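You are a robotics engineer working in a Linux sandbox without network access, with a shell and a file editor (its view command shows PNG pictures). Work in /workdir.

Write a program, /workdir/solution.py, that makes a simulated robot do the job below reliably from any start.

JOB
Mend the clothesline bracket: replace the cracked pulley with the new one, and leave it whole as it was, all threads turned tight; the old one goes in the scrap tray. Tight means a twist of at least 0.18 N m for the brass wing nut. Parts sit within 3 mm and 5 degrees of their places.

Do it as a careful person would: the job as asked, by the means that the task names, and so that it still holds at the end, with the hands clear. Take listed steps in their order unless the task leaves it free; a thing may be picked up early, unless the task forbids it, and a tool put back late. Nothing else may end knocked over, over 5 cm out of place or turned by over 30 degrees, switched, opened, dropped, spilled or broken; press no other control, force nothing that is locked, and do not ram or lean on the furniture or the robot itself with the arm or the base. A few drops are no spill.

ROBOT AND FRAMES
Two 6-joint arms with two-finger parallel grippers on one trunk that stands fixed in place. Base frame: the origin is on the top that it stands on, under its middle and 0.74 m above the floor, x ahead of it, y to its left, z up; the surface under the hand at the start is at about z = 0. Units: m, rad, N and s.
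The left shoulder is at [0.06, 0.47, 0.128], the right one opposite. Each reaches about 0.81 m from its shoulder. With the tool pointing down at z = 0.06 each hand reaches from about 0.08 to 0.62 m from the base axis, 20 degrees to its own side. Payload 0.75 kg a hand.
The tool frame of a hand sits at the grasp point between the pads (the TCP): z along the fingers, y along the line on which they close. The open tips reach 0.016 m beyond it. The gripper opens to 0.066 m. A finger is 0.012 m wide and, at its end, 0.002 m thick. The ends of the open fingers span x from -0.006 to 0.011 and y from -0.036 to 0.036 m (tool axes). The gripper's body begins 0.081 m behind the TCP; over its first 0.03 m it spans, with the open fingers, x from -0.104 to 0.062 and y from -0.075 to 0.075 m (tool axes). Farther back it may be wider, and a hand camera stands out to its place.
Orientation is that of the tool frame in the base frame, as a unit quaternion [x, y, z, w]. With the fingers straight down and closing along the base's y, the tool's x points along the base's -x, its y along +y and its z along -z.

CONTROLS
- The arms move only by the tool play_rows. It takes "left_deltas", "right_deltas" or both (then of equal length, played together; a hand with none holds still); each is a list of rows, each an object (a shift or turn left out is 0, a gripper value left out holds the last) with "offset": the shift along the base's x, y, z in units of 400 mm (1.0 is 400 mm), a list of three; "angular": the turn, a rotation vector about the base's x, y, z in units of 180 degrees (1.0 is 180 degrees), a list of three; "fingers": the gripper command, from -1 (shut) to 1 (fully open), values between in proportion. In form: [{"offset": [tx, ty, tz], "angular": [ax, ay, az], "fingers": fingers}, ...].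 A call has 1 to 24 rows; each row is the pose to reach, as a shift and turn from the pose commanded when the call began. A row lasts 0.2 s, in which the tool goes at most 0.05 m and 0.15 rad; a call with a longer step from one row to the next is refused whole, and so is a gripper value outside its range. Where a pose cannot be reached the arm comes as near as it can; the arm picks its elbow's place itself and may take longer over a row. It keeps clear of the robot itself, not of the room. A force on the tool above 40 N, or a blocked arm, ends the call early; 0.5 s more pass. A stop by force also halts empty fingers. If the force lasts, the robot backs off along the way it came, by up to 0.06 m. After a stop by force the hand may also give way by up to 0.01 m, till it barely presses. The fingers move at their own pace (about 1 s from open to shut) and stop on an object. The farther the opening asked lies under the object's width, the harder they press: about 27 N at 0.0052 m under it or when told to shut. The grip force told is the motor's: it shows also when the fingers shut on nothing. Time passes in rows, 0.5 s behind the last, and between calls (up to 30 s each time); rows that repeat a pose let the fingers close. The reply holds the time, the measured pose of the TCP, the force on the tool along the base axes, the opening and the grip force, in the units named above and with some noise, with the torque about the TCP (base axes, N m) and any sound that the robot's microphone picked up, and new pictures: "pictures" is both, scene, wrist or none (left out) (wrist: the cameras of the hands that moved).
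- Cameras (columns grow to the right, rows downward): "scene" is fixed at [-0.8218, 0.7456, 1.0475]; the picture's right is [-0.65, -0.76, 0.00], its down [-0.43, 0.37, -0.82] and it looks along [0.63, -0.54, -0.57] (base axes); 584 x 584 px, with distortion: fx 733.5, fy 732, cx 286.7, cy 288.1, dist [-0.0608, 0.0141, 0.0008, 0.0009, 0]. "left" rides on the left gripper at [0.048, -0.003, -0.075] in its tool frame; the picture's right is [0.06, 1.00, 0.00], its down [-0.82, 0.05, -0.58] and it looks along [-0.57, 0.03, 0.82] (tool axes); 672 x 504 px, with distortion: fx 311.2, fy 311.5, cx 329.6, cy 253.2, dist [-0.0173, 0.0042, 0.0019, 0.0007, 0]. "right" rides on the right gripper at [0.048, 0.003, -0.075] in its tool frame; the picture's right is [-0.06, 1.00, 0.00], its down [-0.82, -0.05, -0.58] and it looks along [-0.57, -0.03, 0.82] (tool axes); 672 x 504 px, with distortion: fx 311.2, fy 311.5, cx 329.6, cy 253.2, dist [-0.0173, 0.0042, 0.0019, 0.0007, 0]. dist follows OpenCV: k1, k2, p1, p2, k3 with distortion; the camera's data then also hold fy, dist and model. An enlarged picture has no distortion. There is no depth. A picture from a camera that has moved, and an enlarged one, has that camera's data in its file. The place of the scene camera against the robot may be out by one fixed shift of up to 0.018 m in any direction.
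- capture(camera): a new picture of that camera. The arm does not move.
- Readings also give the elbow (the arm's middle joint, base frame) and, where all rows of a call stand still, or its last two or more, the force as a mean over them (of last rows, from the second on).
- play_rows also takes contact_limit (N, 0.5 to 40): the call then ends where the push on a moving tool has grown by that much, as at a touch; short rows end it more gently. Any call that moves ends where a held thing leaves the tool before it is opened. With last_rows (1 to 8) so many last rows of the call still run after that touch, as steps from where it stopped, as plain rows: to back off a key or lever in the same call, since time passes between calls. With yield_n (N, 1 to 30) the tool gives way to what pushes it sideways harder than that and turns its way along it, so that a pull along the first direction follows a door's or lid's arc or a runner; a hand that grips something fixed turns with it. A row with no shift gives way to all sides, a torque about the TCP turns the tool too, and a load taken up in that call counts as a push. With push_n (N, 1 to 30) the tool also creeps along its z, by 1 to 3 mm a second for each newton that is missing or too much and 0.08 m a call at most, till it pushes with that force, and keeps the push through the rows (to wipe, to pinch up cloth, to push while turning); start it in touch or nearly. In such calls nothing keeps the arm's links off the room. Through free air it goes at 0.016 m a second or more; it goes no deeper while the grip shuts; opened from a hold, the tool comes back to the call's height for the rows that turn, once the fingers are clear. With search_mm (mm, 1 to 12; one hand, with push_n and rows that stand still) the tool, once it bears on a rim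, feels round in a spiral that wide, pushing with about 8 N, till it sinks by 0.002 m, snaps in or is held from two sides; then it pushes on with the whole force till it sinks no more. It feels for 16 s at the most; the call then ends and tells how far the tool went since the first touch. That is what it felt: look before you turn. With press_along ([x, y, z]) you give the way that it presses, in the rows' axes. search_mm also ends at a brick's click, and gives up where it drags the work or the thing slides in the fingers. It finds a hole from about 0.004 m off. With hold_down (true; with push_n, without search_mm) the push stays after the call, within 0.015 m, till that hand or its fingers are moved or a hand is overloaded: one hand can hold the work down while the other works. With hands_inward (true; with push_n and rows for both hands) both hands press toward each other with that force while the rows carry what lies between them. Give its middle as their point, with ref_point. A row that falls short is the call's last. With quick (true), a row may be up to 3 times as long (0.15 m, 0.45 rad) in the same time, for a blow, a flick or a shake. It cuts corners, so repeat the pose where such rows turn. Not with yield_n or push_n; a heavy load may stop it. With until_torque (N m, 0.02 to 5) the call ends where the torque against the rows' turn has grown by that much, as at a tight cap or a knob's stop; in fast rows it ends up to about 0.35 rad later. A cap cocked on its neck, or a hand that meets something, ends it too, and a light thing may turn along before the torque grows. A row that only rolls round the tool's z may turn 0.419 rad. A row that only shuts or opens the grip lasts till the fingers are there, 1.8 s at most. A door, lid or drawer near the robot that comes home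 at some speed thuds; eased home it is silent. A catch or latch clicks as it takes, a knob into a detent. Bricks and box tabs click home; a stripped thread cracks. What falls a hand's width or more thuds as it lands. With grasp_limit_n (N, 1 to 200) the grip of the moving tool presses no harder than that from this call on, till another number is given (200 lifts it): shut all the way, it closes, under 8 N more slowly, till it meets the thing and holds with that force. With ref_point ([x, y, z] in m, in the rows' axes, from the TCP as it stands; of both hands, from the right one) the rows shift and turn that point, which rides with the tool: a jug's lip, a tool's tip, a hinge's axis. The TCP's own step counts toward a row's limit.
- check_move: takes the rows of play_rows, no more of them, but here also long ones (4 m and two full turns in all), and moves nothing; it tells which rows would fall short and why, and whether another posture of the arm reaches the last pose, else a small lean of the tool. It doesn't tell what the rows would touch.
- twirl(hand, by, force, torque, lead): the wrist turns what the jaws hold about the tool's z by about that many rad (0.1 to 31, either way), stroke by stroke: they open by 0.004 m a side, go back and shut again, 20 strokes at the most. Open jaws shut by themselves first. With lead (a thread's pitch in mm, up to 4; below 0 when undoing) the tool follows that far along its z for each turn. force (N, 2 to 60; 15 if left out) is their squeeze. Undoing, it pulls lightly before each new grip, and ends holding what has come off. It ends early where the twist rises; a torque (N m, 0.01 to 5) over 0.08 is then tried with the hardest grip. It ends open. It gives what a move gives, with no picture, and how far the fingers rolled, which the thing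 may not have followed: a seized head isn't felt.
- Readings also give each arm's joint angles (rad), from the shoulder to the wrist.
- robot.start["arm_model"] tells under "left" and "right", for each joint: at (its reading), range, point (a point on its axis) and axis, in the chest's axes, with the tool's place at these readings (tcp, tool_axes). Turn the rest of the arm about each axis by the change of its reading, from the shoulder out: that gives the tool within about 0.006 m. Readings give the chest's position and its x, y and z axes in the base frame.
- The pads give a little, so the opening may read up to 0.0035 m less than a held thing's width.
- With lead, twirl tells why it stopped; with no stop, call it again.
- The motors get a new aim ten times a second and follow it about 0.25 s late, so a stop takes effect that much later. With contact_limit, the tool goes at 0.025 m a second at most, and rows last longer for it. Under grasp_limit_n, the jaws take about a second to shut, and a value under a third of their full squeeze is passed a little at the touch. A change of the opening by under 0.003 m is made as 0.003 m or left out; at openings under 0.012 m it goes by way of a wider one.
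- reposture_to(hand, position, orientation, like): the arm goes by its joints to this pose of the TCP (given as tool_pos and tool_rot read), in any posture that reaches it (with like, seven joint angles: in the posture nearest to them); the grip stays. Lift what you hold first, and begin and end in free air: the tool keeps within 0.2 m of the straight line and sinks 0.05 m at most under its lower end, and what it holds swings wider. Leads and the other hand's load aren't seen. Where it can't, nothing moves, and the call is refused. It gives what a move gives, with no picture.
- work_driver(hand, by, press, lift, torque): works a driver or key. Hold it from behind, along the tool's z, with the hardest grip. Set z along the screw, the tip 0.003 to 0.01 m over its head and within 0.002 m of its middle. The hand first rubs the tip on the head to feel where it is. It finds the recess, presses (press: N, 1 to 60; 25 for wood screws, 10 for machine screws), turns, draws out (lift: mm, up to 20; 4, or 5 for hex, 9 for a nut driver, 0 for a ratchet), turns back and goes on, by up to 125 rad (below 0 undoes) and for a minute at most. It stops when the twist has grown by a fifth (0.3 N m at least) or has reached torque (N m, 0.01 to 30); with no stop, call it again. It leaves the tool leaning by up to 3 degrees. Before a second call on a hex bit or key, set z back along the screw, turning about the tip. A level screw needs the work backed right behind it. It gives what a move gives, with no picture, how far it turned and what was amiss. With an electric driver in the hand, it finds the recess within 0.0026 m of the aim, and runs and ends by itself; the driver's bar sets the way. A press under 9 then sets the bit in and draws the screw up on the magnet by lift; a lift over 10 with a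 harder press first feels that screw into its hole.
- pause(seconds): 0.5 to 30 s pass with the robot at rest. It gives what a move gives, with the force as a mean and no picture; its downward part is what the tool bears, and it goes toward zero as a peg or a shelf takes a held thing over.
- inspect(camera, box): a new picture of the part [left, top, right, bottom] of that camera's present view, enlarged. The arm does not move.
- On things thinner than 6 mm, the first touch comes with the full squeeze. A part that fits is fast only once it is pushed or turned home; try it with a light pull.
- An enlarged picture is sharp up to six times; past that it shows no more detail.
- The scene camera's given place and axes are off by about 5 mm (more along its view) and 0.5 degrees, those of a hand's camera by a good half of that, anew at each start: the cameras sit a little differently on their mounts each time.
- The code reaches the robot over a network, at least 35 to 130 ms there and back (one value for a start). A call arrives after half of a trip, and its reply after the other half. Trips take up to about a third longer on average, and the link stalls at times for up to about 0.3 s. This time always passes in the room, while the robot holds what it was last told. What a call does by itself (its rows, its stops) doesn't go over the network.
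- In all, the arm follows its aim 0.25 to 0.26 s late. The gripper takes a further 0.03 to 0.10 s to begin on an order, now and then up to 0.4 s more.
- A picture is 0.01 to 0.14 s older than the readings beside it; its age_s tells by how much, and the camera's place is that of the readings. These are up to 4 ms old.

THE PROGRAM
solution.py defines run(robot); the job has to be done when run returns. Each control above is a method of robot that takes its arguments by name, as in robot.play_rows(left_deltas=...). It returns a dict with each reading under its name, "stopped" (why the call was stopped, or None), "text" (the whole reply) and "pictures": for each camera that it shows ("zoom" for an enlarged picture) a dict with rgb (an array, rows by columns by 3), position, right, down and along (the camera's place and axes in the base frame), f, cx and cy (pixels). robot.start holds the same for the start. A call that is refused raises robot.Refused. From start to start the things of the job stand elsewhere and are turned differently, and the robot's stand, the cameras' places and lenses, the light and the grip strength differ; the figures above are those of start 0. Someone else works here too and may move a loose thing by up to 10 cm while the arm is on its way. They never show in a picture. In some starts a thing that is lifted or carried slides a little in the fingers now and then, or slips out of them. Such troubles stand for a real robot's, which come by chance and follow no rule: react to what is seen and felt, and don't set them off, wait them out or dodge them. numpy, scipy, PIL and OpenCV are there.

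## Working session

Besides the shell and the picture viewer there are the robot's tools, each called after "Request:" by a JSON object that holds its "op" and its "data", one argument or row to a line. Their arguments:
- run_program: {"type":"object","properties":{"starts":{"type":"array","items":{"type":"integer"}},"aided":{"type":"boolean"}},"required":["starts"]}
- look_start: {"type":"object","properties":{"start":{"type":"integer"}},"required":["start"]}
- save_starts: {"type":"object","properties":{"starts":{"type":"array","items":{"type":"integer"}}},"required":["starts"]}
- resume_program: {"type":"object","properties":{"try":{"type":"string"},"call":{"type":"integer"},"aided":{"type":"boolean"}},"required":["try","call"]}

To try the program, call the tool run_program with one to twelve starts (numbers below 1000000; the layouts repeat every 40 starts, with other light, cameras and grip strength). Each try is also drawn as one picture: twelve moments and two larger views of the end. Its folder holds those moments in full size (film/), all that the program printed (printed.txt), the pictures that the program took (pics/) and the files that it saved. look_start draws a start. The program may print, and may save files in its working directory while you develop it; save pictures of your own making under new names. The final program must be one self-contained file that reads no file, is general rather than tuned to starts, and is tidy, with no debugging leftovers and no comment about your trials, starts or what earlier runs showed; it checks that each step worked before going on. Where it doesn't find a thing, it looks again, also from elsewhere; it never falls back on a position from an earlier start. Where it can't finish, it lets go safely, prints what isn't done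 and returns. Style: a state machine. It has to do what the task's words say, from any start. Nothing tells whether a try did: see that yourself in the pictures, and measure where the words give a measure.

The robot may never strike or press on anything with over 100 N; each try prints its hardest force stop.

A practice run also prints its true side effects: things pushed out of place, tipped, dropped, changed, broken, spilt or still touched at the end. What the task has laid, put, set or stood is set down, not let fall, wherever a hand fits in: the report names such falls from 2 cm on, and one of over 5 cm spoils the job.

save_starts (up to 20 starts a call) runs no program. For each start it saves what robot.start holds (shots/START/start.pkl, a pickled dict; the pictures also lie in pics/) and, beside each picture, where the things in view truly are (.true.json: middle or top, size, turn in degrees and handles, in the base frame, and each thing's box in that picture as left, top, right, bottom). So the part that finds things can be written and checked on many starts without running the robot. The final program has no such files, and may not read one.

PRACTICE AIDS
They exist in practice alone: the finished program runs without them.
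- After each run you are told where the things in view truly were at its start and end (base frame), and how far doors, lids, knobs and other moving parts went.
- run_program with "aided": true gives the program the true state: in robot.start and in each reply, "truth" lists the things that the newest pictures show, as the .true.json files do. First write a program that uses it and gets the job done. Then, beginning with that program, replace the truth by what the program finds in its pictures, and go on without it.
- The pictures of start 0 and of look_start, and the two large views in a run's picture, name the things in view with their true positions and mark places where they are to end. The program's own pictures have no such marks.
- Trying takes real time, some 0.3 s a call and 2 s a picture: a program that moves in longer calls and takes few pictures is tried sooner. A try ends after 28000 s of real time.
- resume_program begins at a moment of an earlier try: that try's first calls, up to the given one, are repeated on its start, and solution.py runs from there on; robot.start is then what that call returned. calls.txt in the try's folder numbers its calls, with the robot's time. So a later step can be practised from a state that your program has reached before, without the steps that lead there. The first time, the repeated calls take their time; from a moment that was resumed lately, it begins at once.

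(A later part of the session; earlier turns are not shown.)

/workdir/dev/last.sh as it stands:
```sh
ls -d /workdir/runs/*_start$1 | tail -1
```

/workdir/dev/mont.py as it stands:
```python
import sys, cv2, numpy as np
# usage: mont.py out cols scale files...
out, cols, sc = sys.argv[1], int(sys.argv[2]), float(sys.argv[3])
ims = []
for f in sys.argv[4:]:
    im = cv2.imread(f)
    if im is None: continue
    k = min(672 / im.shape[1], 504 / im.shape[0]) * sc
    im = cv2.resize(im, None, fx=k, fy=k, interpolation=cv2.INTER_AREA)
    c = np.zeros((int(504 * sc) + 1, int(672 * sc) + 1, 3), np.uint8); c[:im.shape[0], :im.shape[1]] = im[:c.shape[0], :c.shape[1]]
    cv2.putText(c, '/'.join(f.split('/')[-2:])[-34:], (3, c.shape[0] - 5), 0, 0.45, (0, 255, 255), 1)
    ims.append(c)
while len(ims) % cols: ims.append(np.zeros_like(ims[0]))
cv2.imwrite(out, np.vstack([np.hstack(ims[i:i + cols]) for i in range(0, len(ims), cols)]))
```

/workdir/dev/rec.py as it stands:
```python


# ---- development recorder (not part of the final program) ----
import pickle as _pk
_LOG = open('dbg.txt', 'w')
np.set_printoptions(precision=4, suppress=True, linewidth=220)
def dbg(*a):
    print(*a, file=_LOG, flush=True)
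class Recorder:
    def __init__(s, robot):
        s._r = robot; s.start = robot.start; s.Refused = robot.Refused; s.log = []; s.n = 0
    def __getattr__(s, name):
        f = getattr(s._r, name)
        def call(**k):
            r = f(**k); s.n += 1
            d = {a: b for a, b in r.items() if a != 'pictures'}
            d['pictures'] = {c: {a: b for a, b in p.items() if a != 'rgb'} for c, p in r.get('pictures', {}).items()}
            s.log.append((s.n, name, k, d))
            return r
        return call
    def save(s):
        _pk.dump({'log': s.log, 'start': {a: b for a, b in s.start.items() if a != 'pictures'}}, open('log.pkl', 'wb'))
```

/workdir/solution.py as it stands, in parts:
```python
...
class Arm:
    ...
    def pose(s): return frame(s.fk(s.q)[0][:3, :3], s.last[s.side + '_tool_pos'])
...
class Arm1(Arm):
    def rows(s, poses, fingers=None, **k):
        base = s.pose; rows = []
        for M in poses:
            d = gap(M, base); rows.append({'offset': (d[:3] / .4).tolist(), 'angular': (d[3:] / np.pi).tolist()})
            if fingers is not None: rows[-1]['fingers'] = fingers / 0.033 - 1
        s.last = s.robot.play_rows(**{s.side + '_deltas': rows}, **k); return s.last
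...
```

View /workdir/runs/009_start0/film.png

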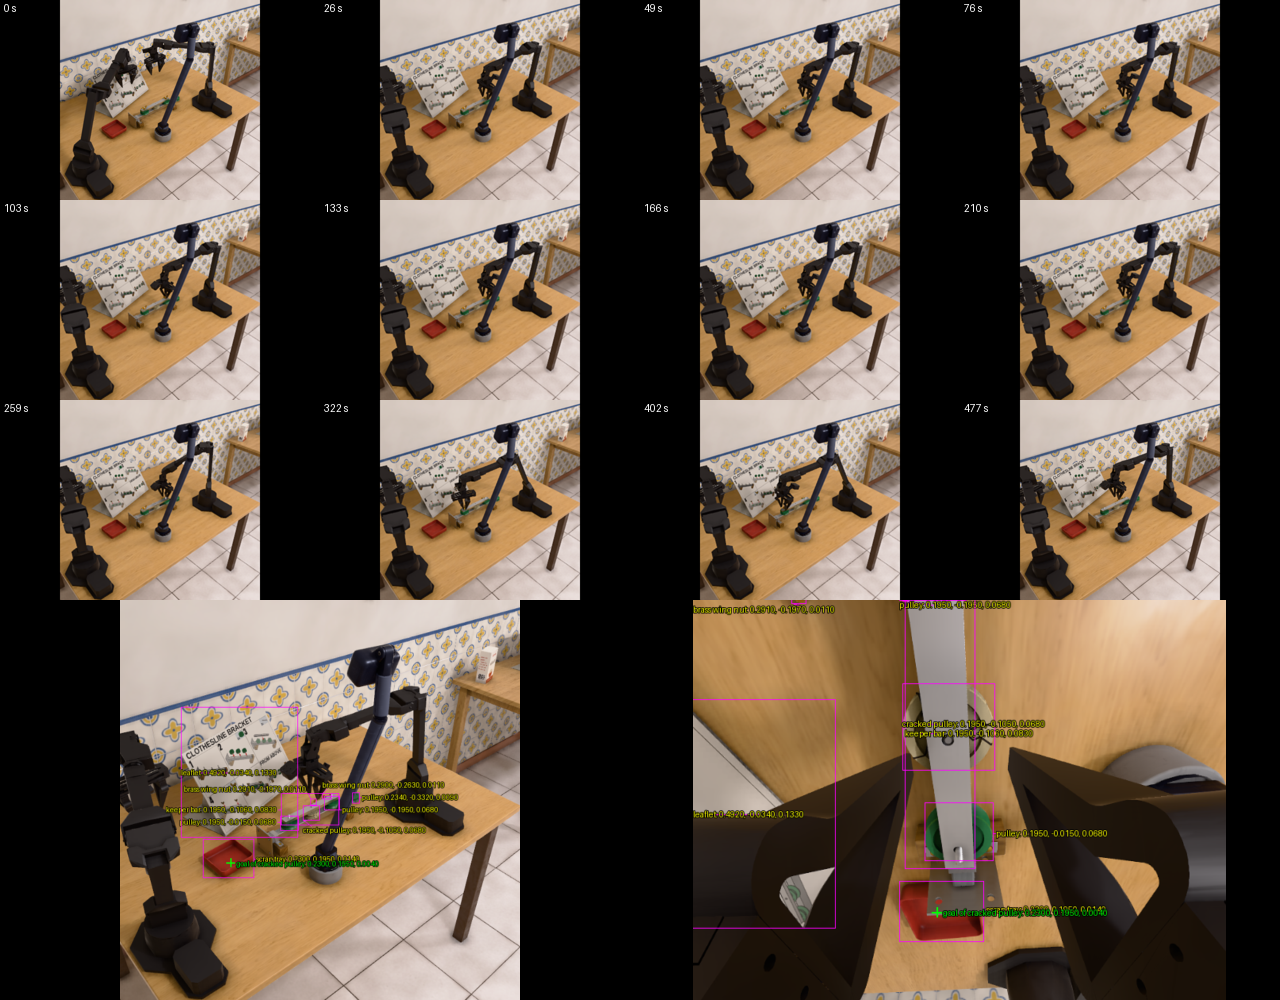

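```bash
cd /workdir/dev; cat > a0.py <<'E'
import cv2
import numpy as np
from scipy.spatial.transform import Rotation
DOWN = np.diag([-1.0, 1.0, -1.0])
JOINTS = [0, 1, 3, 4, 5, 6]
def turn(v): return cv2.Rodrigues(np.asarray(v, float))[0]
def turn_vector(R): return Rotation.from_matrix(R).as_rotvec()
def frame(R, t):
    M = np.eye(4); M[:3, :3] = R; M[:3, 3] = t; return M
def inverse(M): return frame(M[:3, :3].T, -M[:3, :3].T @ M[:3, 3])
def apply(M, P): return np.asarray(P) @ M[:3, :3].T + M[:3, 3]
def gap(A, B): return np.r_[A[:3, 3] - B[:3, 3], turn_vector(A[:3, :3] @ B[:3, :3].T)]
def moved(M, e): return frame(turn(e[3:]) @ M[:3, :3], M[:3, 3] + e[:3])
def down(p, yaw=0): return frame(turn([0, 0, yaw]) @ DOWN, p)
class Arm:
    def __init__(s, robot, side):
        s.robot, s.side = robot, side
        m = robot.start['arm_model'][side]; chest = np.array(robot.start['chest position'])
        s.at = np.array(m['at'])[JOINTS]; s.points = np.array(m['point'])[JOINTS] + chest
        s.axes = np.array(m['axis'])[JOINTS]; s.axes /= np.linalg.norm(s.axes, axis=1)[:, None]
        s.home = frame(Rotation.from_matrix(np.array(m['tool_axes']).T).as_matrix(), np.array(m['tcp']) + chest)
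        s.take(robot.start); s.aim = s.q.copy()
    def fk(s, q):
        M = np.eye(4); P = []; A = []
        for p, a, d in zip(s.points, s.axes, q - s.at):
            P.append(apply(M, p)); A.append(M[:3, :3] @ a); R = turn(a * d); M = M @ frame(R, p - R @ p)
        M = M @ s.home; P = np.array(P); A = np.array(A)
        return M, np.vstack([np.cross(A, M[:3, 3] - P).T, A.T])
    def ik(s, M, q):
        for _ in range(30):
            N, J = s.fk(q); e = gap(M, N)
            if abs(e).max() < 1e-6: break
            q = q + np.clip(np.linalg.solve(J.T @ J + 1e-7 * np.eye(6), J.T @ e), -.4, .4)
        return q
    def take(s, r):
        s.last = r; h = s.side
        s.pose = frame(Rotation.from_quat(r[h + '_tool_rot']).as_matrix(), r[h + '_tool_pos'])
        s.qr = np.array(r[h + '_joint angles'])[JOINTS]; s.q = s.ik(s.pose, s.qr)
        s.force = np.array(r[h + '_force']); s.torque = np.array(r[h + '_torque']); s.width = r[h + '_width']
    def play(s, qs, width=None, **k):
        base = s.fk(s.aim)[0]; rows = []; last = np.zeros(3)
        for q in qs:
            d = gap(s.fk(q)[0], base); rows.append({'offset': (d[:3] / .4).tolist(), 'angular': (d[3:] / np.pi).tolist()})
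            if width is not None: rows[-1]['fingers'] = width / 0.033 - 1
        s.take(s.robot.play_rows(**{s.side + '_deltas': rows}, **k))
        s.aim = s.q.copy() if 'commanded pose is now' in s.last['text'] else np.array(qs[-1])
    def line(s, target, step=0.03, **k):
        M0 = s.fk(s.aim)[0]; e = gap(target, M0); q = s.aim; qs = []
        n = max(1, int(np.ceil(max(np.linalg.norm(e[:3]) / step, np.linalg.norm(e[3:]) / 0.13))))
        for i in range(1, n + 1): q = s.ik(moved(M0, e * i / n), q); qs.append(q)
        for i in range(0, n, 24): s.play(qs[i:i + 24], **k)
    def shake(s, q, amp, n=12):
        s.play([q + amp * (1 - k / n) * (-1) ** k for k in range(n + 1)])
AMP = np.array([1, 1.5, -1.3, 1, 1, 1]) * 0.014
E
cat > e8.py <<'E'
def run(robot):
    robot = Recorder(robot); a = Arm(robot, 'right'); b = Arm(robot, 'left'); Y = np.pi / 2
    b.line(down([0.25, 0.40, 0.28]))
    for P in ([0.195, -0.195, 0.16], [0.195, -0.015, 0.16]):
        a.line(down(P, Y))
        for i in range(3): a.shake(a.aim, AMP); dbg('shake', ((a.q - a.aim) * 1e3).round(1), (gap(a.pose, a.fk(a.aim)[0])[:3] * 1e3).round(1))
        for j, d in ((3, 1e-3), (4, 1e-3), (5, 1.5e-3), (1, 2.5e-3), (0, 1.5e-3)):
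            a.shake(a.aim, AMP); q0 = a.q.copy(); c0 = a.aim.copy(); out = []; oth = []
            for st in [1] * 12 + [-1] * 20 + [1] * 8:
                a.play([a.aim + np.eye(6)[j] * d * st]); out.append((a.q - q0)[j] * 1e3); oth.append(a.pose[:3, 3].copy())
            dbg('joint', j, 'step', d * 1e3, np.round(out, 1).tolist()); oth = (np.array(oth) - oth[0]) * 1e3
            dbg('   x', oth[:, 0].round(1).tolist()); dbg('   y', oth[:, 1].round(1).tolist()); dbg('   z', oth[:, 2].round(1).tolist())
    p = robot.capture(camera='right')['pictures']['right']; dbg({k: v for k, v in p.items() if k != 'rgb'})
    robot.save()
E
cat a0.py rec.py e8.py > ../solution.py
```

```text
(no output)
```

Request:
{"op": "run_program", "data": {
  "starts": [0]
}}

```text
start 0: the program ran to its end; ended at 390 s after 420 calls; force stops 0; side effects: none; picture: runs/010_start0/film.png
truly, at the start (base frame, m): pulley middle [0.195, -0.015, 0.068], turned -90.0 degrees; pulley middle [0.234, -0.332, 0.009], turned -114.0 degrees; pulley middle [0.195, -0.195, 0.068], turned -90.0 degrees; keeper bar middle [0.195, -0.105, 0.083], turned -90.0 degrees; brass wing nut middle [0.195, -0.015, 0.099], turned -90.0 degrees; brass wing nut middle [0.195, -0.195, 0.099], turned -90.0 degrees; cracked pulley middle [0.195, -0.105, 0.068], turned -90.0 degrees; scrap tray top [0.23, 0.195, 0.004], turned -86.0 degrees; leaflet middle [0.492, -0.034, 0.133], turned -73.0 degrees; scrap tray middle [0.23, 0.195, 0.014], turned -86.0 degrees
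truly, at the end (base frame, m): pulley middle [0.195, -0.015, 0.068], turned -90.0 degrees; pulley middle [0.234, -0.332, 0.009], turned -114.0 degrees; pulley middle [0.195, -0.195, 0.068], turned -90.0 degrees; keeper bar middle [0.195, -0.105, 0.083], turned -90.0 degrees; brass wing nut middle [0.195, -0.015, 0.099], turned -90.0 degrees; brass wing nut middle [0.195, -0.195, 0.099], turned -90.0 degrees; cracked pulley middle [0.195, -0.105, 0.068], turned -90.0 degrees; scrap tray top [0.23, 0.195, 0.004], turned -86.0 degrees; scrap tray middle [0.23, 0.195, 0.014], turned -86.0 degrees; leaflet middle [0.492, -0.034, 0.133], turned -73.0 degrees
```

```bash
cd /workdir; cat $(dev/last.sh 0)/dbg.txt
```

```text
shake [-13.6   2.9  -6.9  23.9  17.5 -22.1] [-1.1 -1.1  1.2]
shake [-11.3   0.6  -2.1  18.2  16.8 -12.8] [-1.3 -2.4  0.5]
shake [-11.2   1.9  -3.1  22.1  15.3 -13.7] [-1.7 -1.5  0.4]
joint 3 step 1.0 [-0.0, 0.0, 4.5, 4.5, 4.5, 4.6, 4.6, 6.5, 6.5, 6.5, 8.5, 8.5, 8.5, 8.5, 11.0, 11.0, 11.0, 11.0, 7.1, 7.1, 7.1, 7.1, 7.1, 7.1, 2.7, 0.7, 0.7, 0.7, 0.7, -1.3, -1.3, -5.8, -7.1, -7.1, -7.1, -7.1, -2.6, -2.6, -2.6, -2.6]
   x [0.0, 0.0, -0.5, -0.5, -0.5, -0.7, -0.7, -1.2, -1.4, -1.4, -1.9, -1.9, -1.9, -1.9, -1.7, -1.7, -1.7, -1.7, -1.3, -1.3, -1.3, -1.3, -1.3, -1.2, -0.1, 0.2, 0.2, 0.1, 0.2, 0.7, 0.7, 1.1, 1.1, 1.1, 1.1, 1.1, 0.7, 0.7, 0.7, 0.6]
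   y [0.0, 0.0, 0.3, 0.3, 0.3, 0.1, 0.1, 0.4, 0.6, 0.7, 0.9, 1.0, 1.0, 1.0, 1.1, 1.1, 1.1, 1.1, 0.7, 0.6, 0.6, 0.6, 0.7, 0.7, 1.2, 1.0, 0.9, 0.9, 0.8, 0.6, 0.6, -0.1, -0.1, -0.1, -0.2, -0.2, 0.1, 0.1, 0.1, 0.1]
   z [0.0, 0.0, 0.0, 0.1, 0.1, -0.1, -0.1, 0.0, -0.1, -0.1, 0.0, 0.0, 0.1, 0.1, 0.3, 0.3, 0.3, 0.4, 0.4, 0.4, 0.5, 0.5, 0.6, 0.6, 0.6, 0.5, 0.5, 0.5, 0.4, 0.3, 0.3, 0.3, 0.3, 0.3, 0.3, 0.4, 0.4, 0.4, 0.4, 0.5]
joint 4 step 1.0 [0.0, 0.0, 0.0, -0.0, 0.6, 1.0, 5.0, 5.0, 5.3, 5.3, 5.0, 5.0, 5.0, 5.0, 4.6, 4.6, 4.6, 4.6, 4.9, 5.0, 5.3, -1.6, -1.6, -1.6, -1.2, -1.2, -1.2, -3.6, -3.6, -8.6, -9.3, -9.3, -9.3, -9.9, -10.3, -10.3, -10.3, -10.6, -10.6, -10.6]
   x [0.0, 0.0, 0.0, 0.0, 0.3, 0.4, 0.4, 0.3, 0.3, 0.3, 0.3, 0.3, 0.2, 0.2, 0.2, 0.2, 0.2, 0.2, 0.1, 0.1, 0.1, 0.2, 0.3, 0.3, 0.3, 0.3, 0.3, 1.0, 1.0, 2.0, 1.4, 1.4, 1.5, 1.5, 1.5, 1.5, 1.5, 1.5, 1.5, 1.5]
   y [0.0, 0.0, 0.0, -0.1, -0.5, -0.5, -1.4, -1.4, -1.4, -1.5, -1.5, -1.6, -1.7, -1.7, -1.8, -1.8, -1.8, -1.9, -1.9, -1.8, -1.8, -0.5, -0.4, -0.4, -0.4, -0.3, -0.3, 0.4, 0.4, 0.8, 1.2, 1.2, 1.2, 1.2, 1.1, 1.1, 1.1, 1.0, 1.0, 1.0]
   z [0.0, 0.0, 0.0, 0.0, 0.0, 0.1, 0.0, 0.0, 0.1, 0.1, 0.0, 0.0, 0.0, 0.0, -0.1, -0.1, -0.1, -0.1, 0.0, 0.0, 0.1, 0.5, 0.5, 0.5, 0.6, 0.6, 0.6, 0.6, 0.6, 0.6, 0.6, 0.6, 0.6, 0.6, 0.5, 0.5, 0.5, 0.4, 0.4, 0.4]
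joint 5 step 1.5 [0.0, 0.0, 0.0, 0.6, 0.6, 0.6, 0.6, 0.6, 1.2, 13.8, 13.8, 13.8, 13.8, 15.2, 13.1, 13.1, 13.1, 13.1, 13.1, 13.4, 10.3, 10.4, 1.9, 1.9, 1.9, 1.6, 1.2, 1.6, 1.6, -3.5, -3.5, -3.5, -3.4, -3.4, -3.3, -3.3, -3.1, -3.1, -3.1, -5.5]
   x [0.0, 0.0, 0.0, -0.5, -0.5, -0.5, -0.5, -0.5, -0.5, -0.2, -0.2, -0.2, -0.2, -0.2, -0.4, -0.4, -0.4, -0.4, -0.4, -0.2, -0.1, -0.1, -0.5, -0.5, -0.5, -0.4, -0.1, 0.0, 0.0, 0.8, 0.8, 0.8, 0.7, 0.7, 0.6, 0.6, 0.5, 0.5, 0.5, 0.1]
   y [0.0, 0.0, 0.0, 0.2, 0.2, 0.2, 0.2, 0.2, 0.2, -0.2, -0.2, -0.2, -0.2, -0.2, 0.1, 0.1, 0.1, 0.1, 0.1, -0.5, -0.5, -0.4, -0.1, -0.1, -0.1, -0.1, -0.6, -0.5, -0.5, 1.1, 1.1, 1.1, 1.0, 1.0, 0.9, 0.9, 0.8, 0.8, 0.8, 1.1]
   z [0.0, 0.0, 0.0, 0.1, 0.1, 0.1, 0.1, 0.1, 0.2, 0.2, 0.2, 0.2, 0.3, 0.3, 0.3, 0.3, 0.3, 0.3, 0.3, 0.4, 0.5, 0.5, 0.6, 0.6, 0.7, 0.7, 0.8, 0.9, 0.9, 1.0, 1.0, 0.9, 0.9, 0.8, 0.8, 0.7, 0.7, 0.6, 0.6, 0.4]
joint 1 step 2.5 [0.8, 0.8, 1.7, 0.8, 6.0, 6.1, 5.3, 17.7, 17.8, 17.4, 17.1, 23.4, 24.2, 24.0, 24.0, 25.0, 24.4, 24.3, 21.3, 17.8, 14.8, 16.0, 11.8, 10.5, 6.9, 6.8, 1.2, 0.9, 0.1, -5.3, -6.1, -13.0, -12.9, -13.9, -13.8, -13.9, -13.0, -8.6, -8.4, -6.7]
   x [0.0, 0.0, 0.3, 0.5, -0.2, -0.2, 0.0, 0.0, 0.0, 0.2, 0.1, -0.2, -0.3, -0.7, -0.7, -1.0, -1.0, -1.0, -0.9, -0.7, -1.1, -1.2, -1.1, -1.1, -1.3, -1.3, -0.7, -0.9, -1.4, -1.1, -1.2, -1.3, -0.8, -0.6, -0.5, -0.6, -1.6, -1.7, -1.6, -1.4]
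   y [0.0, 0.0, 0.7, 1.1, 0.1, 0.1, 0.5, 0.5, 0.5, 1.2, 1.1, 0.5, 0.4, 0.8, 0.8, 0.2, 0.6, 0.6, 0.6, 1.2, 0.4, 0.0, 0.4, 0.4, 0.1, 0.1, 0.6, 0.2, -0.2, 0.2, 0.0, -0.4, 0.3, -0.3, -0.3, -0.3, -0.1, 0.1, 0.1, 0.5]
   z [0.0, 0.0, -0.1, -0.3, -1.9, -2.0, -2.3, -5.3, -5.4, -5.6, -5.8, -7.5, -7.5, -7.5, -7.5, -7.8, -7.7, -7.6, -6.8, -5.7, -5.1, -5.1, -3.5, -3.4, -2.4, -2.3, -0.6, -0.5, 0.2, 1.7, 1.8, 3.8, 4.1, 4.0, 4.0, 4.0, 3.9, 2.4, 2.3, 2.0]
joint 0 step 1.5 [-0.0, -0.3, -0.3, 0.0, 0.5, 2.5, 2.8, 5.3, 7.2, 7.0, 6.6, 9.5, 9.8, 10.3, 10.3, 10.7, 10.8, 10.7, 10.7, 10.7, 6.9, 3.4, 3.1, 4.4, 5.0, 3.7, 0.3, 0.0, -1.4, -8.7, -9.3, -9.5, -8.5, -7.9, -9.1, -10.4, -9.7, -9.7, -2.8, -2.8]
   x [0.0, 0.1, 0.1, 0.0, 0.3, -0.3, -0.4, -1.2, -1.7, -1.6, -2.3, -3.1, -3.2, -3.3, -3.3, -2.9, -2.9, -2.9, -2.9, -2.9, -2.6, -1.6, -1.5, -1.1, -1.2, -0.8, -0.2, -0.1, 0.3, 1.6, 1.8, 2.0, 2.1, 2.0, 3.3, 2.8, 2.5, 2.5, 1.3, 1.3]
   y [0.0, 0.0, 0.0, 0.0, 1.2, 1.4, 1.4, 1.5, 1.8, 1.9, 1.9, 2.3, 2.3, 2.4, 2.4, 1.8, 1.9, 1.8, 1.8, 1.8, 1.8, 1.4, 1.4, 1.1, 1.3, 1.2, 0.4, 0.4, 0.2, -0.5, -0.5, -0.8, -1.0, -0.8, 0.1, 0.2, 0.1, 0.1, 0.4, 0.4]
   z [0.0, 0.0, 0.1, 0.1, 0.2, 0.0, 0.0, 0.1, 0.1, 0.2, 0.1, 0.2, 0.2, 0.2, 0.3, 0.3, 0.3, 0.3, 0.4, 0.4, 0.5, 0.4, 0.4, 0.5, 0.3, 0.3, 0.4, 0.4, 0.5, 0.6, 0.7, 0.7, 0.7, 0.8, 0.8, 0.7, 0.5, 0.5, 0.5, 0.5]
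shake [-7.6 10.9 -1.  21.1  8.4 -9. ] [-0.9 -0.9 -4.8]
shake [ -9.4  11.2  -2.2  16.4   5.  -11.9] [ 1.1 -0.5 -4.6]
shake [-5.4 12.2 -1.8 17.7 14.1 -9.4] [-1.5 -1.7 -5.2]
joint 3 step 1.0 [-0.0, -0.0, -0.0, -0.0, 3.5, 3.5, 3.5, 3.5, 3.5, 3.5, 11.8, 11.8, 11.8, 11.8, 10.0, 10.0, 7.2, 7.2, 7.2, 7.2, 7.2, 7.2, 7.2, 7.2, -1.8, -1.8, -1.8, -1.8, -1.7, -2.6, -2.6, -2.6, -2.6, -2.6, -2.6, -2.6, -2.6, -2.6, -2.6, -2.6]
   x [0.0, 0.0, 0.0, 0.0, -0.7, -0.7, -0.7, -0.7, -0.7, -0.7, -2.3, -2.3, -2.2, -2.2, -2.3, -2.2, -1.1, -1.1, -1.0, -1.0, -1.0, -1.0, -0.9, -0.9, 0.6, 0.7, 0.7, 0.7, 0.7, 0.9, 0.9, 1.0, 1.0, 1.1, 1.1, 1.1, 1.1, 1.1, 1.1, 1.1]
   y [0.0, -0.1, -0.1, -0.2, 0.5, 0.4, 0.3, 0.3, 0.2, 0.1, -0.3, -0.2, -0.2, -0.2, -0.4, -0.4, 0.3, 0.3, 0.2, 0.2, 0.2, 0.1, 0.1, 0.1, -0.8, -0.8, -0.8, -0.8, -1.7, -1.4, -1.3, -1.3, -1.3, -1.4, -1.4, -1.4, -1.4, -1.4, -1.4, -1.4]
   z [0.0, 0.0, 0.0, 0.0, 0.0, 0.0, -0.1, -0.1, -0.1, -0.1, 0.1, 0.1, 0.2, 0.3, 0.4, 0.5, 0.6, 0.5, 0.5, 0.5, 0.5, 0.6, 0.6, 0.6, 0.5, 0.5, 0.5, 0.6, 0.6, 0.7, 0.8, 0.8, 0.8, 0.9, 0.9, 0.9, 1.0, 1.0, 1.0, 1.0]
joint 4 step 1.0 [-3.0, -2.7, -2.4, -2.4, -2.0, -2.0, -2.1, -2.3, -2.3, -2.3, 10.5, 10.8, 10.1, 10.4, 10.9, 1.8, 1.6, 1.6, 1.3, 1.6, 1.4, 2.0, 2.5, 0.4, 2.7, -3.7, -3.4, -3.2, -4.5, -4.4, -7.3, -7.3, -7.3, -7.5, -7.5, -7.5, -10.9, -7.3, -7.5, -8.1]
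   x [0.0, 0.0, 0.0, 0.0, 0.1, 0.1, 0.0, 0.0, 0.0, 0.0, -0.6, -0.6, -0.5, -0.5, -0.5, -0.2, -0.2, -0.2, -0.2, -0.2, -0.2, -0.2, -0.2, -0.1, -0.2, 0.1, 0.1, 0.1, 0.2, 0.3, 0.4, 0.4, 0.4, 0.4, 0.4, 0.4, 0.5, 0.5, 0.5, 0.5]
   y [0.0, 0.0, 0.0, 0.0, 0.0, 0.0, 0.0, -0.4, -0.4, -0.4, -2.3, -2.3, -2.2, -2.2, -2.1, -0.2, -0.3, -0.3, -0.4, -0.3, -0.5, -0.4, -0.3, -0.3, -0.5, 0.9, 0.9, 1.0, 1.4, 1.4, 1.7, 1.7, 1.7, 1.6, 1.6, 1.6, 1.8, 1.8, 1.7, 1.6]
   z [0.0, 0.1, 0.2, 0.2, 0.3, 0.3, 0.3, 0.5, 0.5, 0.5, 0.7, 0.8, 0.9, 1.0, 1.1, 0.9, 0.9, 0.9, 0.9, 0.9, 1.0, 1.1, 1.2, 1.3, 1.4, 1.6, 1.7, 1.7, 1.8, 1.8, 1.9, 1.9, 1.9, 1.9, 1.9, 1.9, 1.9, 1.8, 1.8, 1.7]
joint 5 step 1.5 [-0.2, 0.7, 3.5, 3.0, 3.0, 5.8, 5.8, 5.8, 13.8, 13.8, 13.8, 15.4, 15.4, 15.4, 15.4, 14.9, 14.9, 14.7, 14.7, 14.7, 11.6, 11.5, 11.4, 5.5, 5.2, 5.2, 5.2, 5.2, -0.2, -0.4, -0.4, -3.1, -3.3, -3.3, -2.4, -2.6, -3.0, -3.0, -3.0, -2.9]
   x [0.0, 0.2, 0.2, 0.2, 0.2, 0.2, 0.2, 0.2, 0.4, 0.4, 0.4, 0.2, 0.2, 0.2, 0.2, 0.4, 0.4, 0.5, 0.5, 0.5, 0.2, 0.3, 0.3, 0.4, 0.5, 0.5, 0.5, 0.5, 0.5, 0.6, 0.6, 0.7, 0.8, 0.8, 0.6, 0.7, 0.9, 0.9, 0.9, 0.3]
   y [0.0, 0.0, 0.0, -0.2, -0.2, -0.2, -0.2, -0.2, -0.3, -0.3, -0.3, -0.4, -0.4, -0.4, -0.4, -0.5, -0.5, -0.5, -0.5, -0.6, 0.1, 0.2, 0.1, 0.1, -0.1, -0.1, -0.2, -0.2, -0.4, -0.4, -0.4, -0.7, -0.7, -0.7, -1.2, -1.2, -1.2, -1.2, -1.2, -0.3]
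   z [0.0, 0.0, 0.1, 0.1, 0.2, 0.2, 0.3, 0.3, 0.3, 0.4, 0.4, 0.3, 0.3, 0.4, 0.4, 0.4, 0.4, 0.4, 0.4, 0.4, 0.7, 0.3, 0.2, 0.0, 0.1, 0.1, 0.1, 0.1, 0.0, 0.0, 0.1, 0.1, 0.2, 0.3, 0.2, 0.4, 0.4, 0.4, 0.5, 0.6]
joint 1 step 2.5 [-1.5, -1.5, -1.5, -0.5, -2.5, 6.6, 5.3, 6.9, 7.2, 8.9, 9.8, 16.4, 17.5, 18.4, 18.4, 18.1, 17.4, 16.6, 17.3, 18.2, 16.4, 16.0, 16.0, 7.7, 8.4, 8.4, 7.3, 7.2, 2.4, -1.9, -10.4, -12.1, -12.5, -12.6, -12.7, -13.0, -13.2, -13.2, -13.0, -12.4]
   x [0.0, 0.0, -0.3, 0.0, 0.3, 0.0, 0.2, 0.4, 0.5, 0.0, 0.2, 0.1, 0.0, 0.2, 0.2, 0.7, 0.5, 0.4, 0.0, 0.6, 0.6, 0.4, 0.0, 0.7, 0.5, 0.1, 0.0, 0.0, 0.9, 0.8, 0.2, 0.1, 0.1, -0.1, -0.1, 0.3, 0.0, 0.0, 0.1, 0.4]
   y [0.0, 0.0, -1.2, -0.1, 0.2, -1.4, -0.9, -0.6, 0.2, 0.2, 0.3, -0.6, -1.2, -1.2, -1.2, 0.8, 0.3, -0.8, -1.2, -0.4, -0.3, -0.9, -1.5, 0.7, 0.4, -0.4, -1.0, -1.0, -0.5, -0.6, 0.7, 0.5, 0.4, -0.5, -0.5, 0.2, -0.7, -0.7, -0.3, 0.3]
   z [0.0, 0.0, 0.1, 0.0, -0.1, -3.0, -3.1, -3.9, -3.8, -4.7, -5.7, -8.7, -8.8, -8.8, -8.7, -8.8, -8.7, -8.6, -8.3, -8.2, -8.1, -7.9, -7.6, -3.6, -3.5, -3.3, -2.8, -2.4, 0.4, 1.8, 5.2, 6.0, 6.1, 6.2, 6.3, 6.2, 6.1, 6.1, 6.0, 5.4]
joint 0 step 1.5 [-0.2, -1.1, -1.1, -0.9, 2.7, 3.0, 3.2, 3.4, 7.7, 7.9, 8.1, 10.3, 10.6, 10.6, 10.8, 10.7, 10.9, 11.3, 10.7, 10.6, 9.6, 6.4, 6.1, 3.4, 0.1, -0.1, -0.8, -2.4, -4.3, -4.3, -7.8, -8.2, -8.5, -8.4, -7.9, -7.9, -7.9, -8.5, -8.6, -6.6]
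   x [0.0, 0.2, 0.2, 0.1, -1.0, -1.7, -1.8, -1.9, -3.6, -3.7, -3.8, -4.8, -5.0, -5.0, -5.1, -5.1, -5.1, -5.2, -5.0, -5.0, -4.5, -3.3, -3.2, -1.9, -0.8, -0.7, -0.4, 0.3, 1.2, 1.2, 2.8, 3.0, 3.1, 3.1, 3.1, 3.1, 3.1, 3.1, 3.1, 2.7]
   y [0.0, -0.1, -0.1, -0.1, 0.3, 1.5, 1.5, 1.4, 1.7, 1.6, 1.6, 1.9, 1.7, 1.7, 1.7, 1.6, 1.3, 1.0, 1.3, 1.2, 1.1, 1.7, 1.6, 1.4, 0.9, 0.8, 0.7, 0.4, 0.2, 0.2, -0.2, -0.3, -0.4, -0.3, -0.6, -0.7, -0.7, -0.4, -0.5, -0.4]
   z [0.0, 0.0, 0.0, 0.0, -0.1, -0.4, -0.5, -0.5, -0.9, -1.0, -1.0, -0.9, -0.9, -0.8, -0.8, -0.7, -0.6, -0.5, -0.4, -0.4, -0.3, -0.4, -0.5, -0.6, -0.5, -0.6, -0.6, -0.6, -0.7, -0.7, -0.6, -0.7, -0.7, -0.8, -0.8, -0.7, -0.7, -0.7, -0.7, -0.7]
{'position': array([ 0.1947, -0.0633,  0.2301]), 'right': array([-0.9976,  0.0658,  0.0223]), 'down': array([0.0668, 0.822 , 0.5655]), 'along': array([ 0.0188,  0.5656, -0.8244]), 'f': 311.2, 'cx': 329.6, 'cy': 253.2, 'fy': 311.5, 'dist': array([-0.0173,  0.0042,  0.0019,  0.0007,  0.    ]), 'model': 'radial', 'age_s': 0.1}
```

```bash
cd /workdir/dev; cat > a1.py <<'E'
def fix(M, dp=(-0.0005, 0.0065, 0.001), dr=(0.6, -2.3, -0.3)):
    return moved(M, -np.r_[dp, np.radians(dr)])
class Arm1(Arm):
    watch = ('nut',)
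    def cmd(s): return s.fk(s.aim)[0]
    def shift(s, d, **k): s.line(moved(s.cmd(), np.r_[d, 0, 0, 0]), **k)
    def roll(s, by, dz=0, **k):
        n = int(np.ceil(abs(by) / 0.4)); q1 = s.ik(moved(s.cmd(), np.r_[0, 0, dz, 0, 0, 0]), s.aim); q1[5] += by * np.sign(s.fk(s.aim)[1][3:, 5] @ s.cmd()[:3, 2])
        s.play([s.aim + (q1 - s.aim) * i / n for i in range(1, n + 1)], **k)
    def fine(s, target, tol=0.001, tries=4):
        s.shake(s.aim, AMP)
        for i in range(tries):
            e = gap(target, s.pose)
            if np.linalg.norm(e[:3]) < tol: break
            s.shake(s.ik(moved(s.cmd(), e * (1 if i == 0 else .7)), s.aim), AMP)
        s.show('fine %d' % i, target)
    def show(s, tag, target=None):
        l = s.last; h = s.side
        extra = [x for x in l['text'].split('\n') if not x.startswith(('left_', 'right_', 'chest', 'time', 'truth', 'stops so')) and 'joints allow' not in x]
        dbg(tag, 't', l['time'], 'p', s.pose[:3, 3], '' if target is None else (gap(s.pose, target)[:3] * 1e3).round(1), 'j7 %.3f' % s.q[5], 'F', l[h + '_force'], 'T', l[h + '_torque'], 'w', l[h + '_width'], 'g', l[h + '_grip_force'], [x[:250] for x in extra] or '')
    def grip(s, w, **k): s.play([s.aim] * 2, width=w, **k); s.show('grip')
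    def snap(s, name, box=None, cam=None):
        r = s.robot.capture(camera=cam or s.side) if box is None else s.robot.inspect(camera=cam or s.side, box=box)
        p = list(r['pictures'].values())[0]
        if name:
            cv2.imwrite(f'{name}.png', p['rgb'][..., ::-1])
            _pk.dump({'pic': {k: v for k, v in p.items() if k != 'rgb'}, 'truth': r.get('truth'), 'last': {k: v for k, v in s.last.items() if k != 'pictures'}}, open(f'{name}.pkl', 'wb'))
        T = [t for t in r.get('truth', []) if 'centre' in t and any(n in t['name'] for n in s.watch)]
        dbg('  snap', name, [(t['name'][:12], t['centre'], t['yaw'], t['tilt']) for t in T]); return T
    def seek(s, push, mm, n=2, **k):
        s.play([s.aim] * n, push_n=push, search_mm=mm, **k); s.show('seek'); s.aim = s.q.copy()
E
cat > e9.py <<'E'
def run(robot):
    robot = Recorder(robot); a = Arm1(robot, 'right'); Y = np.pi / 2; a.watch = ('bar',)
    T = fix(down([0.195, -0.105, 0.096], Y))
    a.line(moved(T, np.r_[0, 0, .03, 0, 0, 0])); a.fine(moved(T, np.r_[0, 0, .03, 0, 0, 0])); a.shift([0, 0, -.03]); a.fine(T); a.snap('b0')
    a.grip(0); a.snap('b1'); a.shake(a.aim, AMP * .6); a.show('shaken')
    for i in range(8): a.shift([0, 0, .004]); a.show('up'); a.snap('b2_%d' % i if i in (4, 7) else None)
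    a.shift([0, 0, .03]); a.snap('b3')
    P = fix(down([0.10, -0.2, 0.16], Y)); a.line(P); a.shift([0, 0, -.12]); a.show('low'); a.snap('b4')
    for i in range(10):
        a.shift([0, 0, -.003]); a.show('down')
        if a.force[2] > 9: break
    a.snap(None); a.grip(0.066); a.shift([0, 0, .14]); a.snap('b5'); a.watch = ('crack',)
    T = fix(down([0.195, -0.105, 0.16], Y)); a.line(T); a.snap('c0'); a.snap('c1', [240, 60, 440, 210])
    a.shift([0, 0, -.06]); a.fine(fix(down([0.195, -0.105, 0.10], Y))); a.snap('c2'); a.shift([0, 0, -.024]); a.show('at'); a.snap('c3'); a.grip(0); a.snap('c4')
    for i in range(8): a.shift([0, 0, .004]); a.show('up'); a.snap('c5_%d' % i if i in (4, 7) else None)
    a.shift([0, 0, .03]); a.snap('c6'); a.snap('c7', [240, 60, 440, 210]); a.shift([0, 0.03, 0]);  a.snap('c8'); a.snap('c9', [240, 30, 440, 180]); a.shift([0, -0.03, 0])
    robot.save()
E
cat a0.py rec.py a1.py e9.py > ../solution.py; tail -3 ../runs/009_start0/calls.txt
```

```text
273 473.2 s capture
274 473.3 s inspect
275 476.6 s play_rows
```

Request:
{"op": "resume_program", "data": {
  "try": "009_start0",
  "call": 275,
  "aided": true
}}

```text
start 0: the program ran to its end; ended at 564 s after 85 calls; force stops 1, the hardest at 53 N; side effects: tendedero cracked is still touched; picture: runs/011_start0/film.png
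truly, at the start (base frame, m): pulley middle [0.195, -0.015, 0.068], turned -90.0 degrees; pulley middle [0.234, -0.332, 0.009], turned -114.0 degrees; pulley middle [0.195, -0.195, 0.068], turned -90.0 degrees; keeper bar middle [0.195, -0.105, 0.083], turned -90.0 degrees; brass wing nut middle [0.195, -0.015, 0.099], turned -90.0 degrees; brass wing nut middle [0.195, -0.195, 0.099], turned -90.0 degrees; cracked pulley middle [0.195, -0.105, 0.068], turned -90.0 degrees; scrap tray top [0.23, 0.195, 0.004], turned -86.0 degrees; leaflet middle [0.492, -0.034, 0.133], turned -73.0 degrees; scrap tray middle [0.23, 0.195, 0.014], turned -86.0 degrees
truly, at the end (base frame, m): pulley middle [0.195, -0.015, 0.068], turned -90.0 degrees; pulley middle [0.234, -0.332, 0.009], turned -114.0 degrees; pulley middle [0.195, -0.195, 0.068], turned -90.0 degrees; keeper bar middle [0.102, -0.196, 0.005], turned -89.0 degrees; brass wing nut middle [0.29, -0.263, 0.011], turned 68.0 degrees; cracked pulley middle [0.192, -0.103, 0.124], turned -89.0 degrees; scrap tray top [0.23, 0.195, 0.004], turned -86.0 degrees; leaflet middle [0.492, -0.034, 0.133], turned -73.0 degrees; scrap tray middle [0.23, 0.195, 0.014], turned -86.0 degrees
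```

```bash
cd /workdir; cd $(dev/last.sh 0); pwd; cut -c1-200 dbg.txt; python ../../dev/mont.py /workdir/pics/v.png 4 0.6 b1.png b2_4.png b2_7.png b3.png b5.png c0.png c1.png c4.png c5_7.png c6.png c8.png c9.png
```

```text
/workdir/runs/011_start0
fine 2 t 487.1 p [ 0.195  -0.1112  0.1251] [-0.5  0.3  0.1] j7 -0.390 F [1.6, 2.9, 0.1] T [-0.07, -0.01, -0.06] w 0.0404 g 0.2 
fine 3 t 500.9 p [ 0.1952 -0.1117  0.0956] [-0.3 -0.2  0.6] j7 -0.398 F [-0.2, 1.1, -1.6] T [0.06, 0.01, -0.06] w 0.0404 g 0.0 
  snap b0 [('keeper bar', [0.195, -0.106, 0.083], -90.0, 0)]
grip t 502.5 p [ 0.1955 -0.111   0.0954]  j7 -0.397 F [1.6, 3.4, 0.3] T [-0.16, 0.02, 0.01] w 0.0238 g 27.7 
  snap b1 [('keeper bar', [0.195, -0.106, 0.083], -90.0, 0)]
shaken t 505.8 p [ 0.1953 -0.1111  0.0955]  j7 -0.401 F [-0.6, 0.5, 0.0] T [0.15, -0.07, -0.02] w 0.0238 g 27.1 
up t 506.7 p [ 0.1952 -0.111   0.0965]  j7 -0.399 F [0.6, 1.1, -3.3] T [0.22, -0.1, 0.03] w 0.0238 g 27.2 
  snap None [('keeper bar', [0.194, -0.106, 0.084], -90.0, 0)]
up t 507.6 p [ 0.1953 -0.111   0.0987]  j7 -0.401 F [0.9, 3.3, -7.1] T [0.25, -0.09, 0.07] w 0.0238 g 26.6 
  snap None [('keeper bar', [0.194, -0.106, 0.086], -90.0, 0)]
up t 508.6 p [ 0.1952 -0.111   0.1009]  j7 -0.401 F [0.7, 4.0, -8.2] T [0.23, -0.08, 0.03] w 0.0238 g 27.0 
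  snap None [('keeper bar', [0.194, -0.106, 0.088], -90.0, 1)]
up t 509.6 p [ 0.1953 -0.1109  0.1032]  j7 -0.401 F [0.6, 5.3, -7.7] T [0.22, -0.14, 0.05] w 0.0238 g 26.7 
  snap None [('keeper bar', [0.194, -0.106, 0.091], -90.0, 1)]
up t 510.5 p [ 0.1951 -0.1109  0.1066]  j7 -0.402 F [1.2, 5.9, -7.8] T [0.05, -0.1, -0.01] w 0.0238 g 27.1 
  snap b2_4 [('keeper bar', [0.194, -0.106, 0.094], -90.0, 1)]
up t 511.5 p [ 0.1949 -0.1108  0.1105]  j7 -0.401 F [1.0, 4.3, -7.4] T [0.05, -0.06, 0.0] w 0.0238 g 27.2 
  snap None [('keeper bar', [0.194, -0.106, 0.098], -90.0, 2)]
up t 512.5 p [ 0.195  -0.1108  0.1152]  j7 -0.403 F [0.9, 3.9, -6.6] T [0.02, -0.1, -0.01] w 0.0238 g 27.0 
  snap None [('keeper bar', [0.194, -0.106, 0.103], -90.0, 2)]
up t 513.4 p [ 0.1949 -0.1109  0.1179]  j7 -0.402 F [1.9, 5.1, -7.9] T [0.0, -0.02, -0.04] w 0.0238 g 26.7 
  snap b2_7 [('keeper bar', [0.194, -0.105, 0.105], -90.0, 3)]
  snap b3 [('keeper bar', [0.195, -0.107, 0.136], -90.0, 3)]
low t 517.7 p [ 0.1043 -0.2045  0.0475]  j7 -0.223 F [0.1, 0.8, 0.8] T [-0.03, -0.03, -0.05] w 0.0238 g 27.2 
  snap b4 [('keeper bar', [0.103, -0.198, 0.035], -89.0, 0)]
down t 518.8 p [ 0.1043 -0.2035  0.043 ]  j7 -0.223 F [0.0, 0.9, 1.2] T [-0.09, 0.02, -0.05] w 0.0238 g 27.3 
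down t 519.6 p [ 0.1045 -0.2033  0.0399]  j7 -0.225 F [1.2, 1.6, 1.3] T [-0.1, 0.03, -0.03] w 0.0238 g 27.1 
down t 520.4 p [ 0.1045 -0.2027  0.037 ]  j7 -0.228 F [0.0, 1.0, 2.4] T [-0.07, -0.01, -0.04] w 0.0238 g 27.4 
down t 521.2 p [ 0.1045 -0.2036  0.0334]  j7 -0.229 F [1.0, 1.0, 1.1] T [-0.09, 0.0, -0.01] w 0.0238 g 26.8 
down t 522.1 p [ 0.1046 -0.2033  0.0301]  j7 -0.230 F [0.0, 0.4, 1.1] T [-0.1, -0.02, -0.07] w 0.0238 g 26.9 
down t 522.9 p [ 0.1046 -0.2031  0.0278]  j7 -0.230 F [-0.3, 1.1, 0.4] T [-0.08, -0.02, -0.03] w 0.0238 g 26.9 
down t 523.7 p [ 0.1047 -0.2024  0.0243]  j7 -0.228 F [-0.9, 0.8, 2.5] T [-0.07, 0.01, -0.05] w 0.0238 g 26.9 
down t 524.5 p [ 0.1045 -0.2033  0.0218]  j7 -0.232 F [0.6, 1.2, 1.5] T [-0.08, 0.03, -0.04] w 0.0238 g 27.5 
down t 525.3 p [ 0.1044 -0.203   0.0185]  j7 -0.234 F [-0.7, 0.8, 2.3] T [-0.11, -0.04, -0.05] w 0.0238 g 26.7 
down t 526.2 p [ 0.1045 -0.2025  0.0171]  j7 -0.228 F [-0.6, -0.1, 9.1] T [-0.24, -0.11, -0.08] w 0.0238 g 26.8 
  snap None [('keeper bar', [0.102, -0.196, 0.005], -89.0, 0)]
grip t 528.8 p [ 0.1039 -0.2027  0.0173]  j7 -0.232 F [-0.6, -0.6, -0.6] T [0.05, -0.02, -0.02] w 0.066 g 0.1 
  snap b5 [('keeper bar', [0.102, -0.196, 0.005], -89.0, 0)]
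  snap c0 [('cracked pull', [0.196, -0.105, 0.068], -89.0, 0)]
  snap c1 [('cracked pull', [0.196, -0.105, 0.068], -89.0, 0)]
fine 3 t 549.8 p [ 0.1951 -0.1118  0.099 ] [-0.4 -0.3  0. ] j7 -0.396 F [-0.1, -1.6, -2.6] T [0.04, 0.0, -0.04] w 0.066 g 0.1 
  snap c2 [('cracked pull', [0.196, -0.105, 0.068], -89.0, 0)]
at t 550.8 p [ 0.1965 -0.1093  0.0818]  j7 -0.399 F [0.5, 0.7, 2.7] T [-0.1, 0.0, -0.09] w 0.066 g 0.2 
  snap c3 [('cracked pull', [0.196, -0.105, 0.068], -89.0, 0)]
grip t 552.7 p [ 0.1958 -0.1096  0.0801]  j7 -0.396 F [0.4, -0.1, 4.0] T [0.04, 0.01, 0.04] w 0.0548 g 26.7 
  snap c4 [('cracked pull', [0.195, -0.105, 0.068], -89.0, 0)]
up t 553.6 p [ 0.1957 -0.1102  0.0802]  j7 -0.397 F [-0.8, 0.1, -1.3] T [0.13, -0.04, 0.06] w 0.0548 g 26.8 
  snap None [('cracked pull', [0.195, -0.106, 0.068], -89.0, 0)]
up t 554.6 p [ 0.1959 -0.1102  0.0815]  j7 -0.398 F [0.0, 1.4, -3.6] T [0.23, -0.07, 0.06] w 0.0548 g 26.9 
  snap None [('cracked pull', [0.195, -0.106, 0.069], -89.0, 0)]
up t 555.5 p [ 0.1959 -0.1101  0.0835]  j7 -0.397 F [0.4, 3.9, -6.2] T [0.2, -0.09, 0.08] w 0.0548 g 26.9 
  snap None [('cracked pull', [0.195, -0.106, 0.071], -89.0, 1)]
up t 556.5 p [ 0.1958 -0.1101  0.0855]  j7 -0.395 F [1.6, 5.0, -6.2] T [0.21, -0.15, 0.02] w 0.0548 g 26.8 
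  snap None [('cracked pull', [0.195, -0.106, 0.073], -89.0, 1)]
up t 557.4 p [ 0.1956 -0.1098  0.0892]  j7 -0.395 F [2.0, 5.0, -6.2] T [0.23, -0.15, -0.08] w 0.0548 g 26.6 
  snap c5_4 [('cracked pull', [0.195, -0.106, 0.077], -89.0, 1)]
up t 558.4 p [ 0.1958 -0.1099  0.0927]  j7 -0.396 F [1.0, 6.0, -6.8] T [0.19, -0.12, 0.01] w 0.0548 g 27.1 
  snap None [('cracked pull', [0.195, -0.106, 0.08], -89.0, 1)]
up t 559.4 p [ 0.1956 -0.1098  0.0963]  j7 -0.396 F [1.9, 5.6, -5.5] T [0.22, -0.11, -0.02] w 0.0548 g 27.3 
  snap None [('cracked pull', [0.195, -0.106, 0.084], -89.0, 1)]
up t 560.3 p [ 0.1948 -0.1115  0.1008]  j7 -0.395 F [1.2, 4.0, -5.7] T [0.16, -0.11, -0.01] w 0.0548 g 27.0 
  snap c5_7 [('cracked pull', [0.194, -0.107, 0.089], -89.0, 1)]
  snap c6 [('cracked pull', [0.194, -0.109, 0.118], -89.0, 2)]
  snap c7 [('cracked pull', [0.194, -0.109, 0.118], -89.0, 2)]
  snap c8 [('cracked pull', [0.195, -0.079, 0.126], -89.0, 1)]
  snap c9 [('cracked pull', [0.195, -0.079, 0.126], -89.0, 1)]
```

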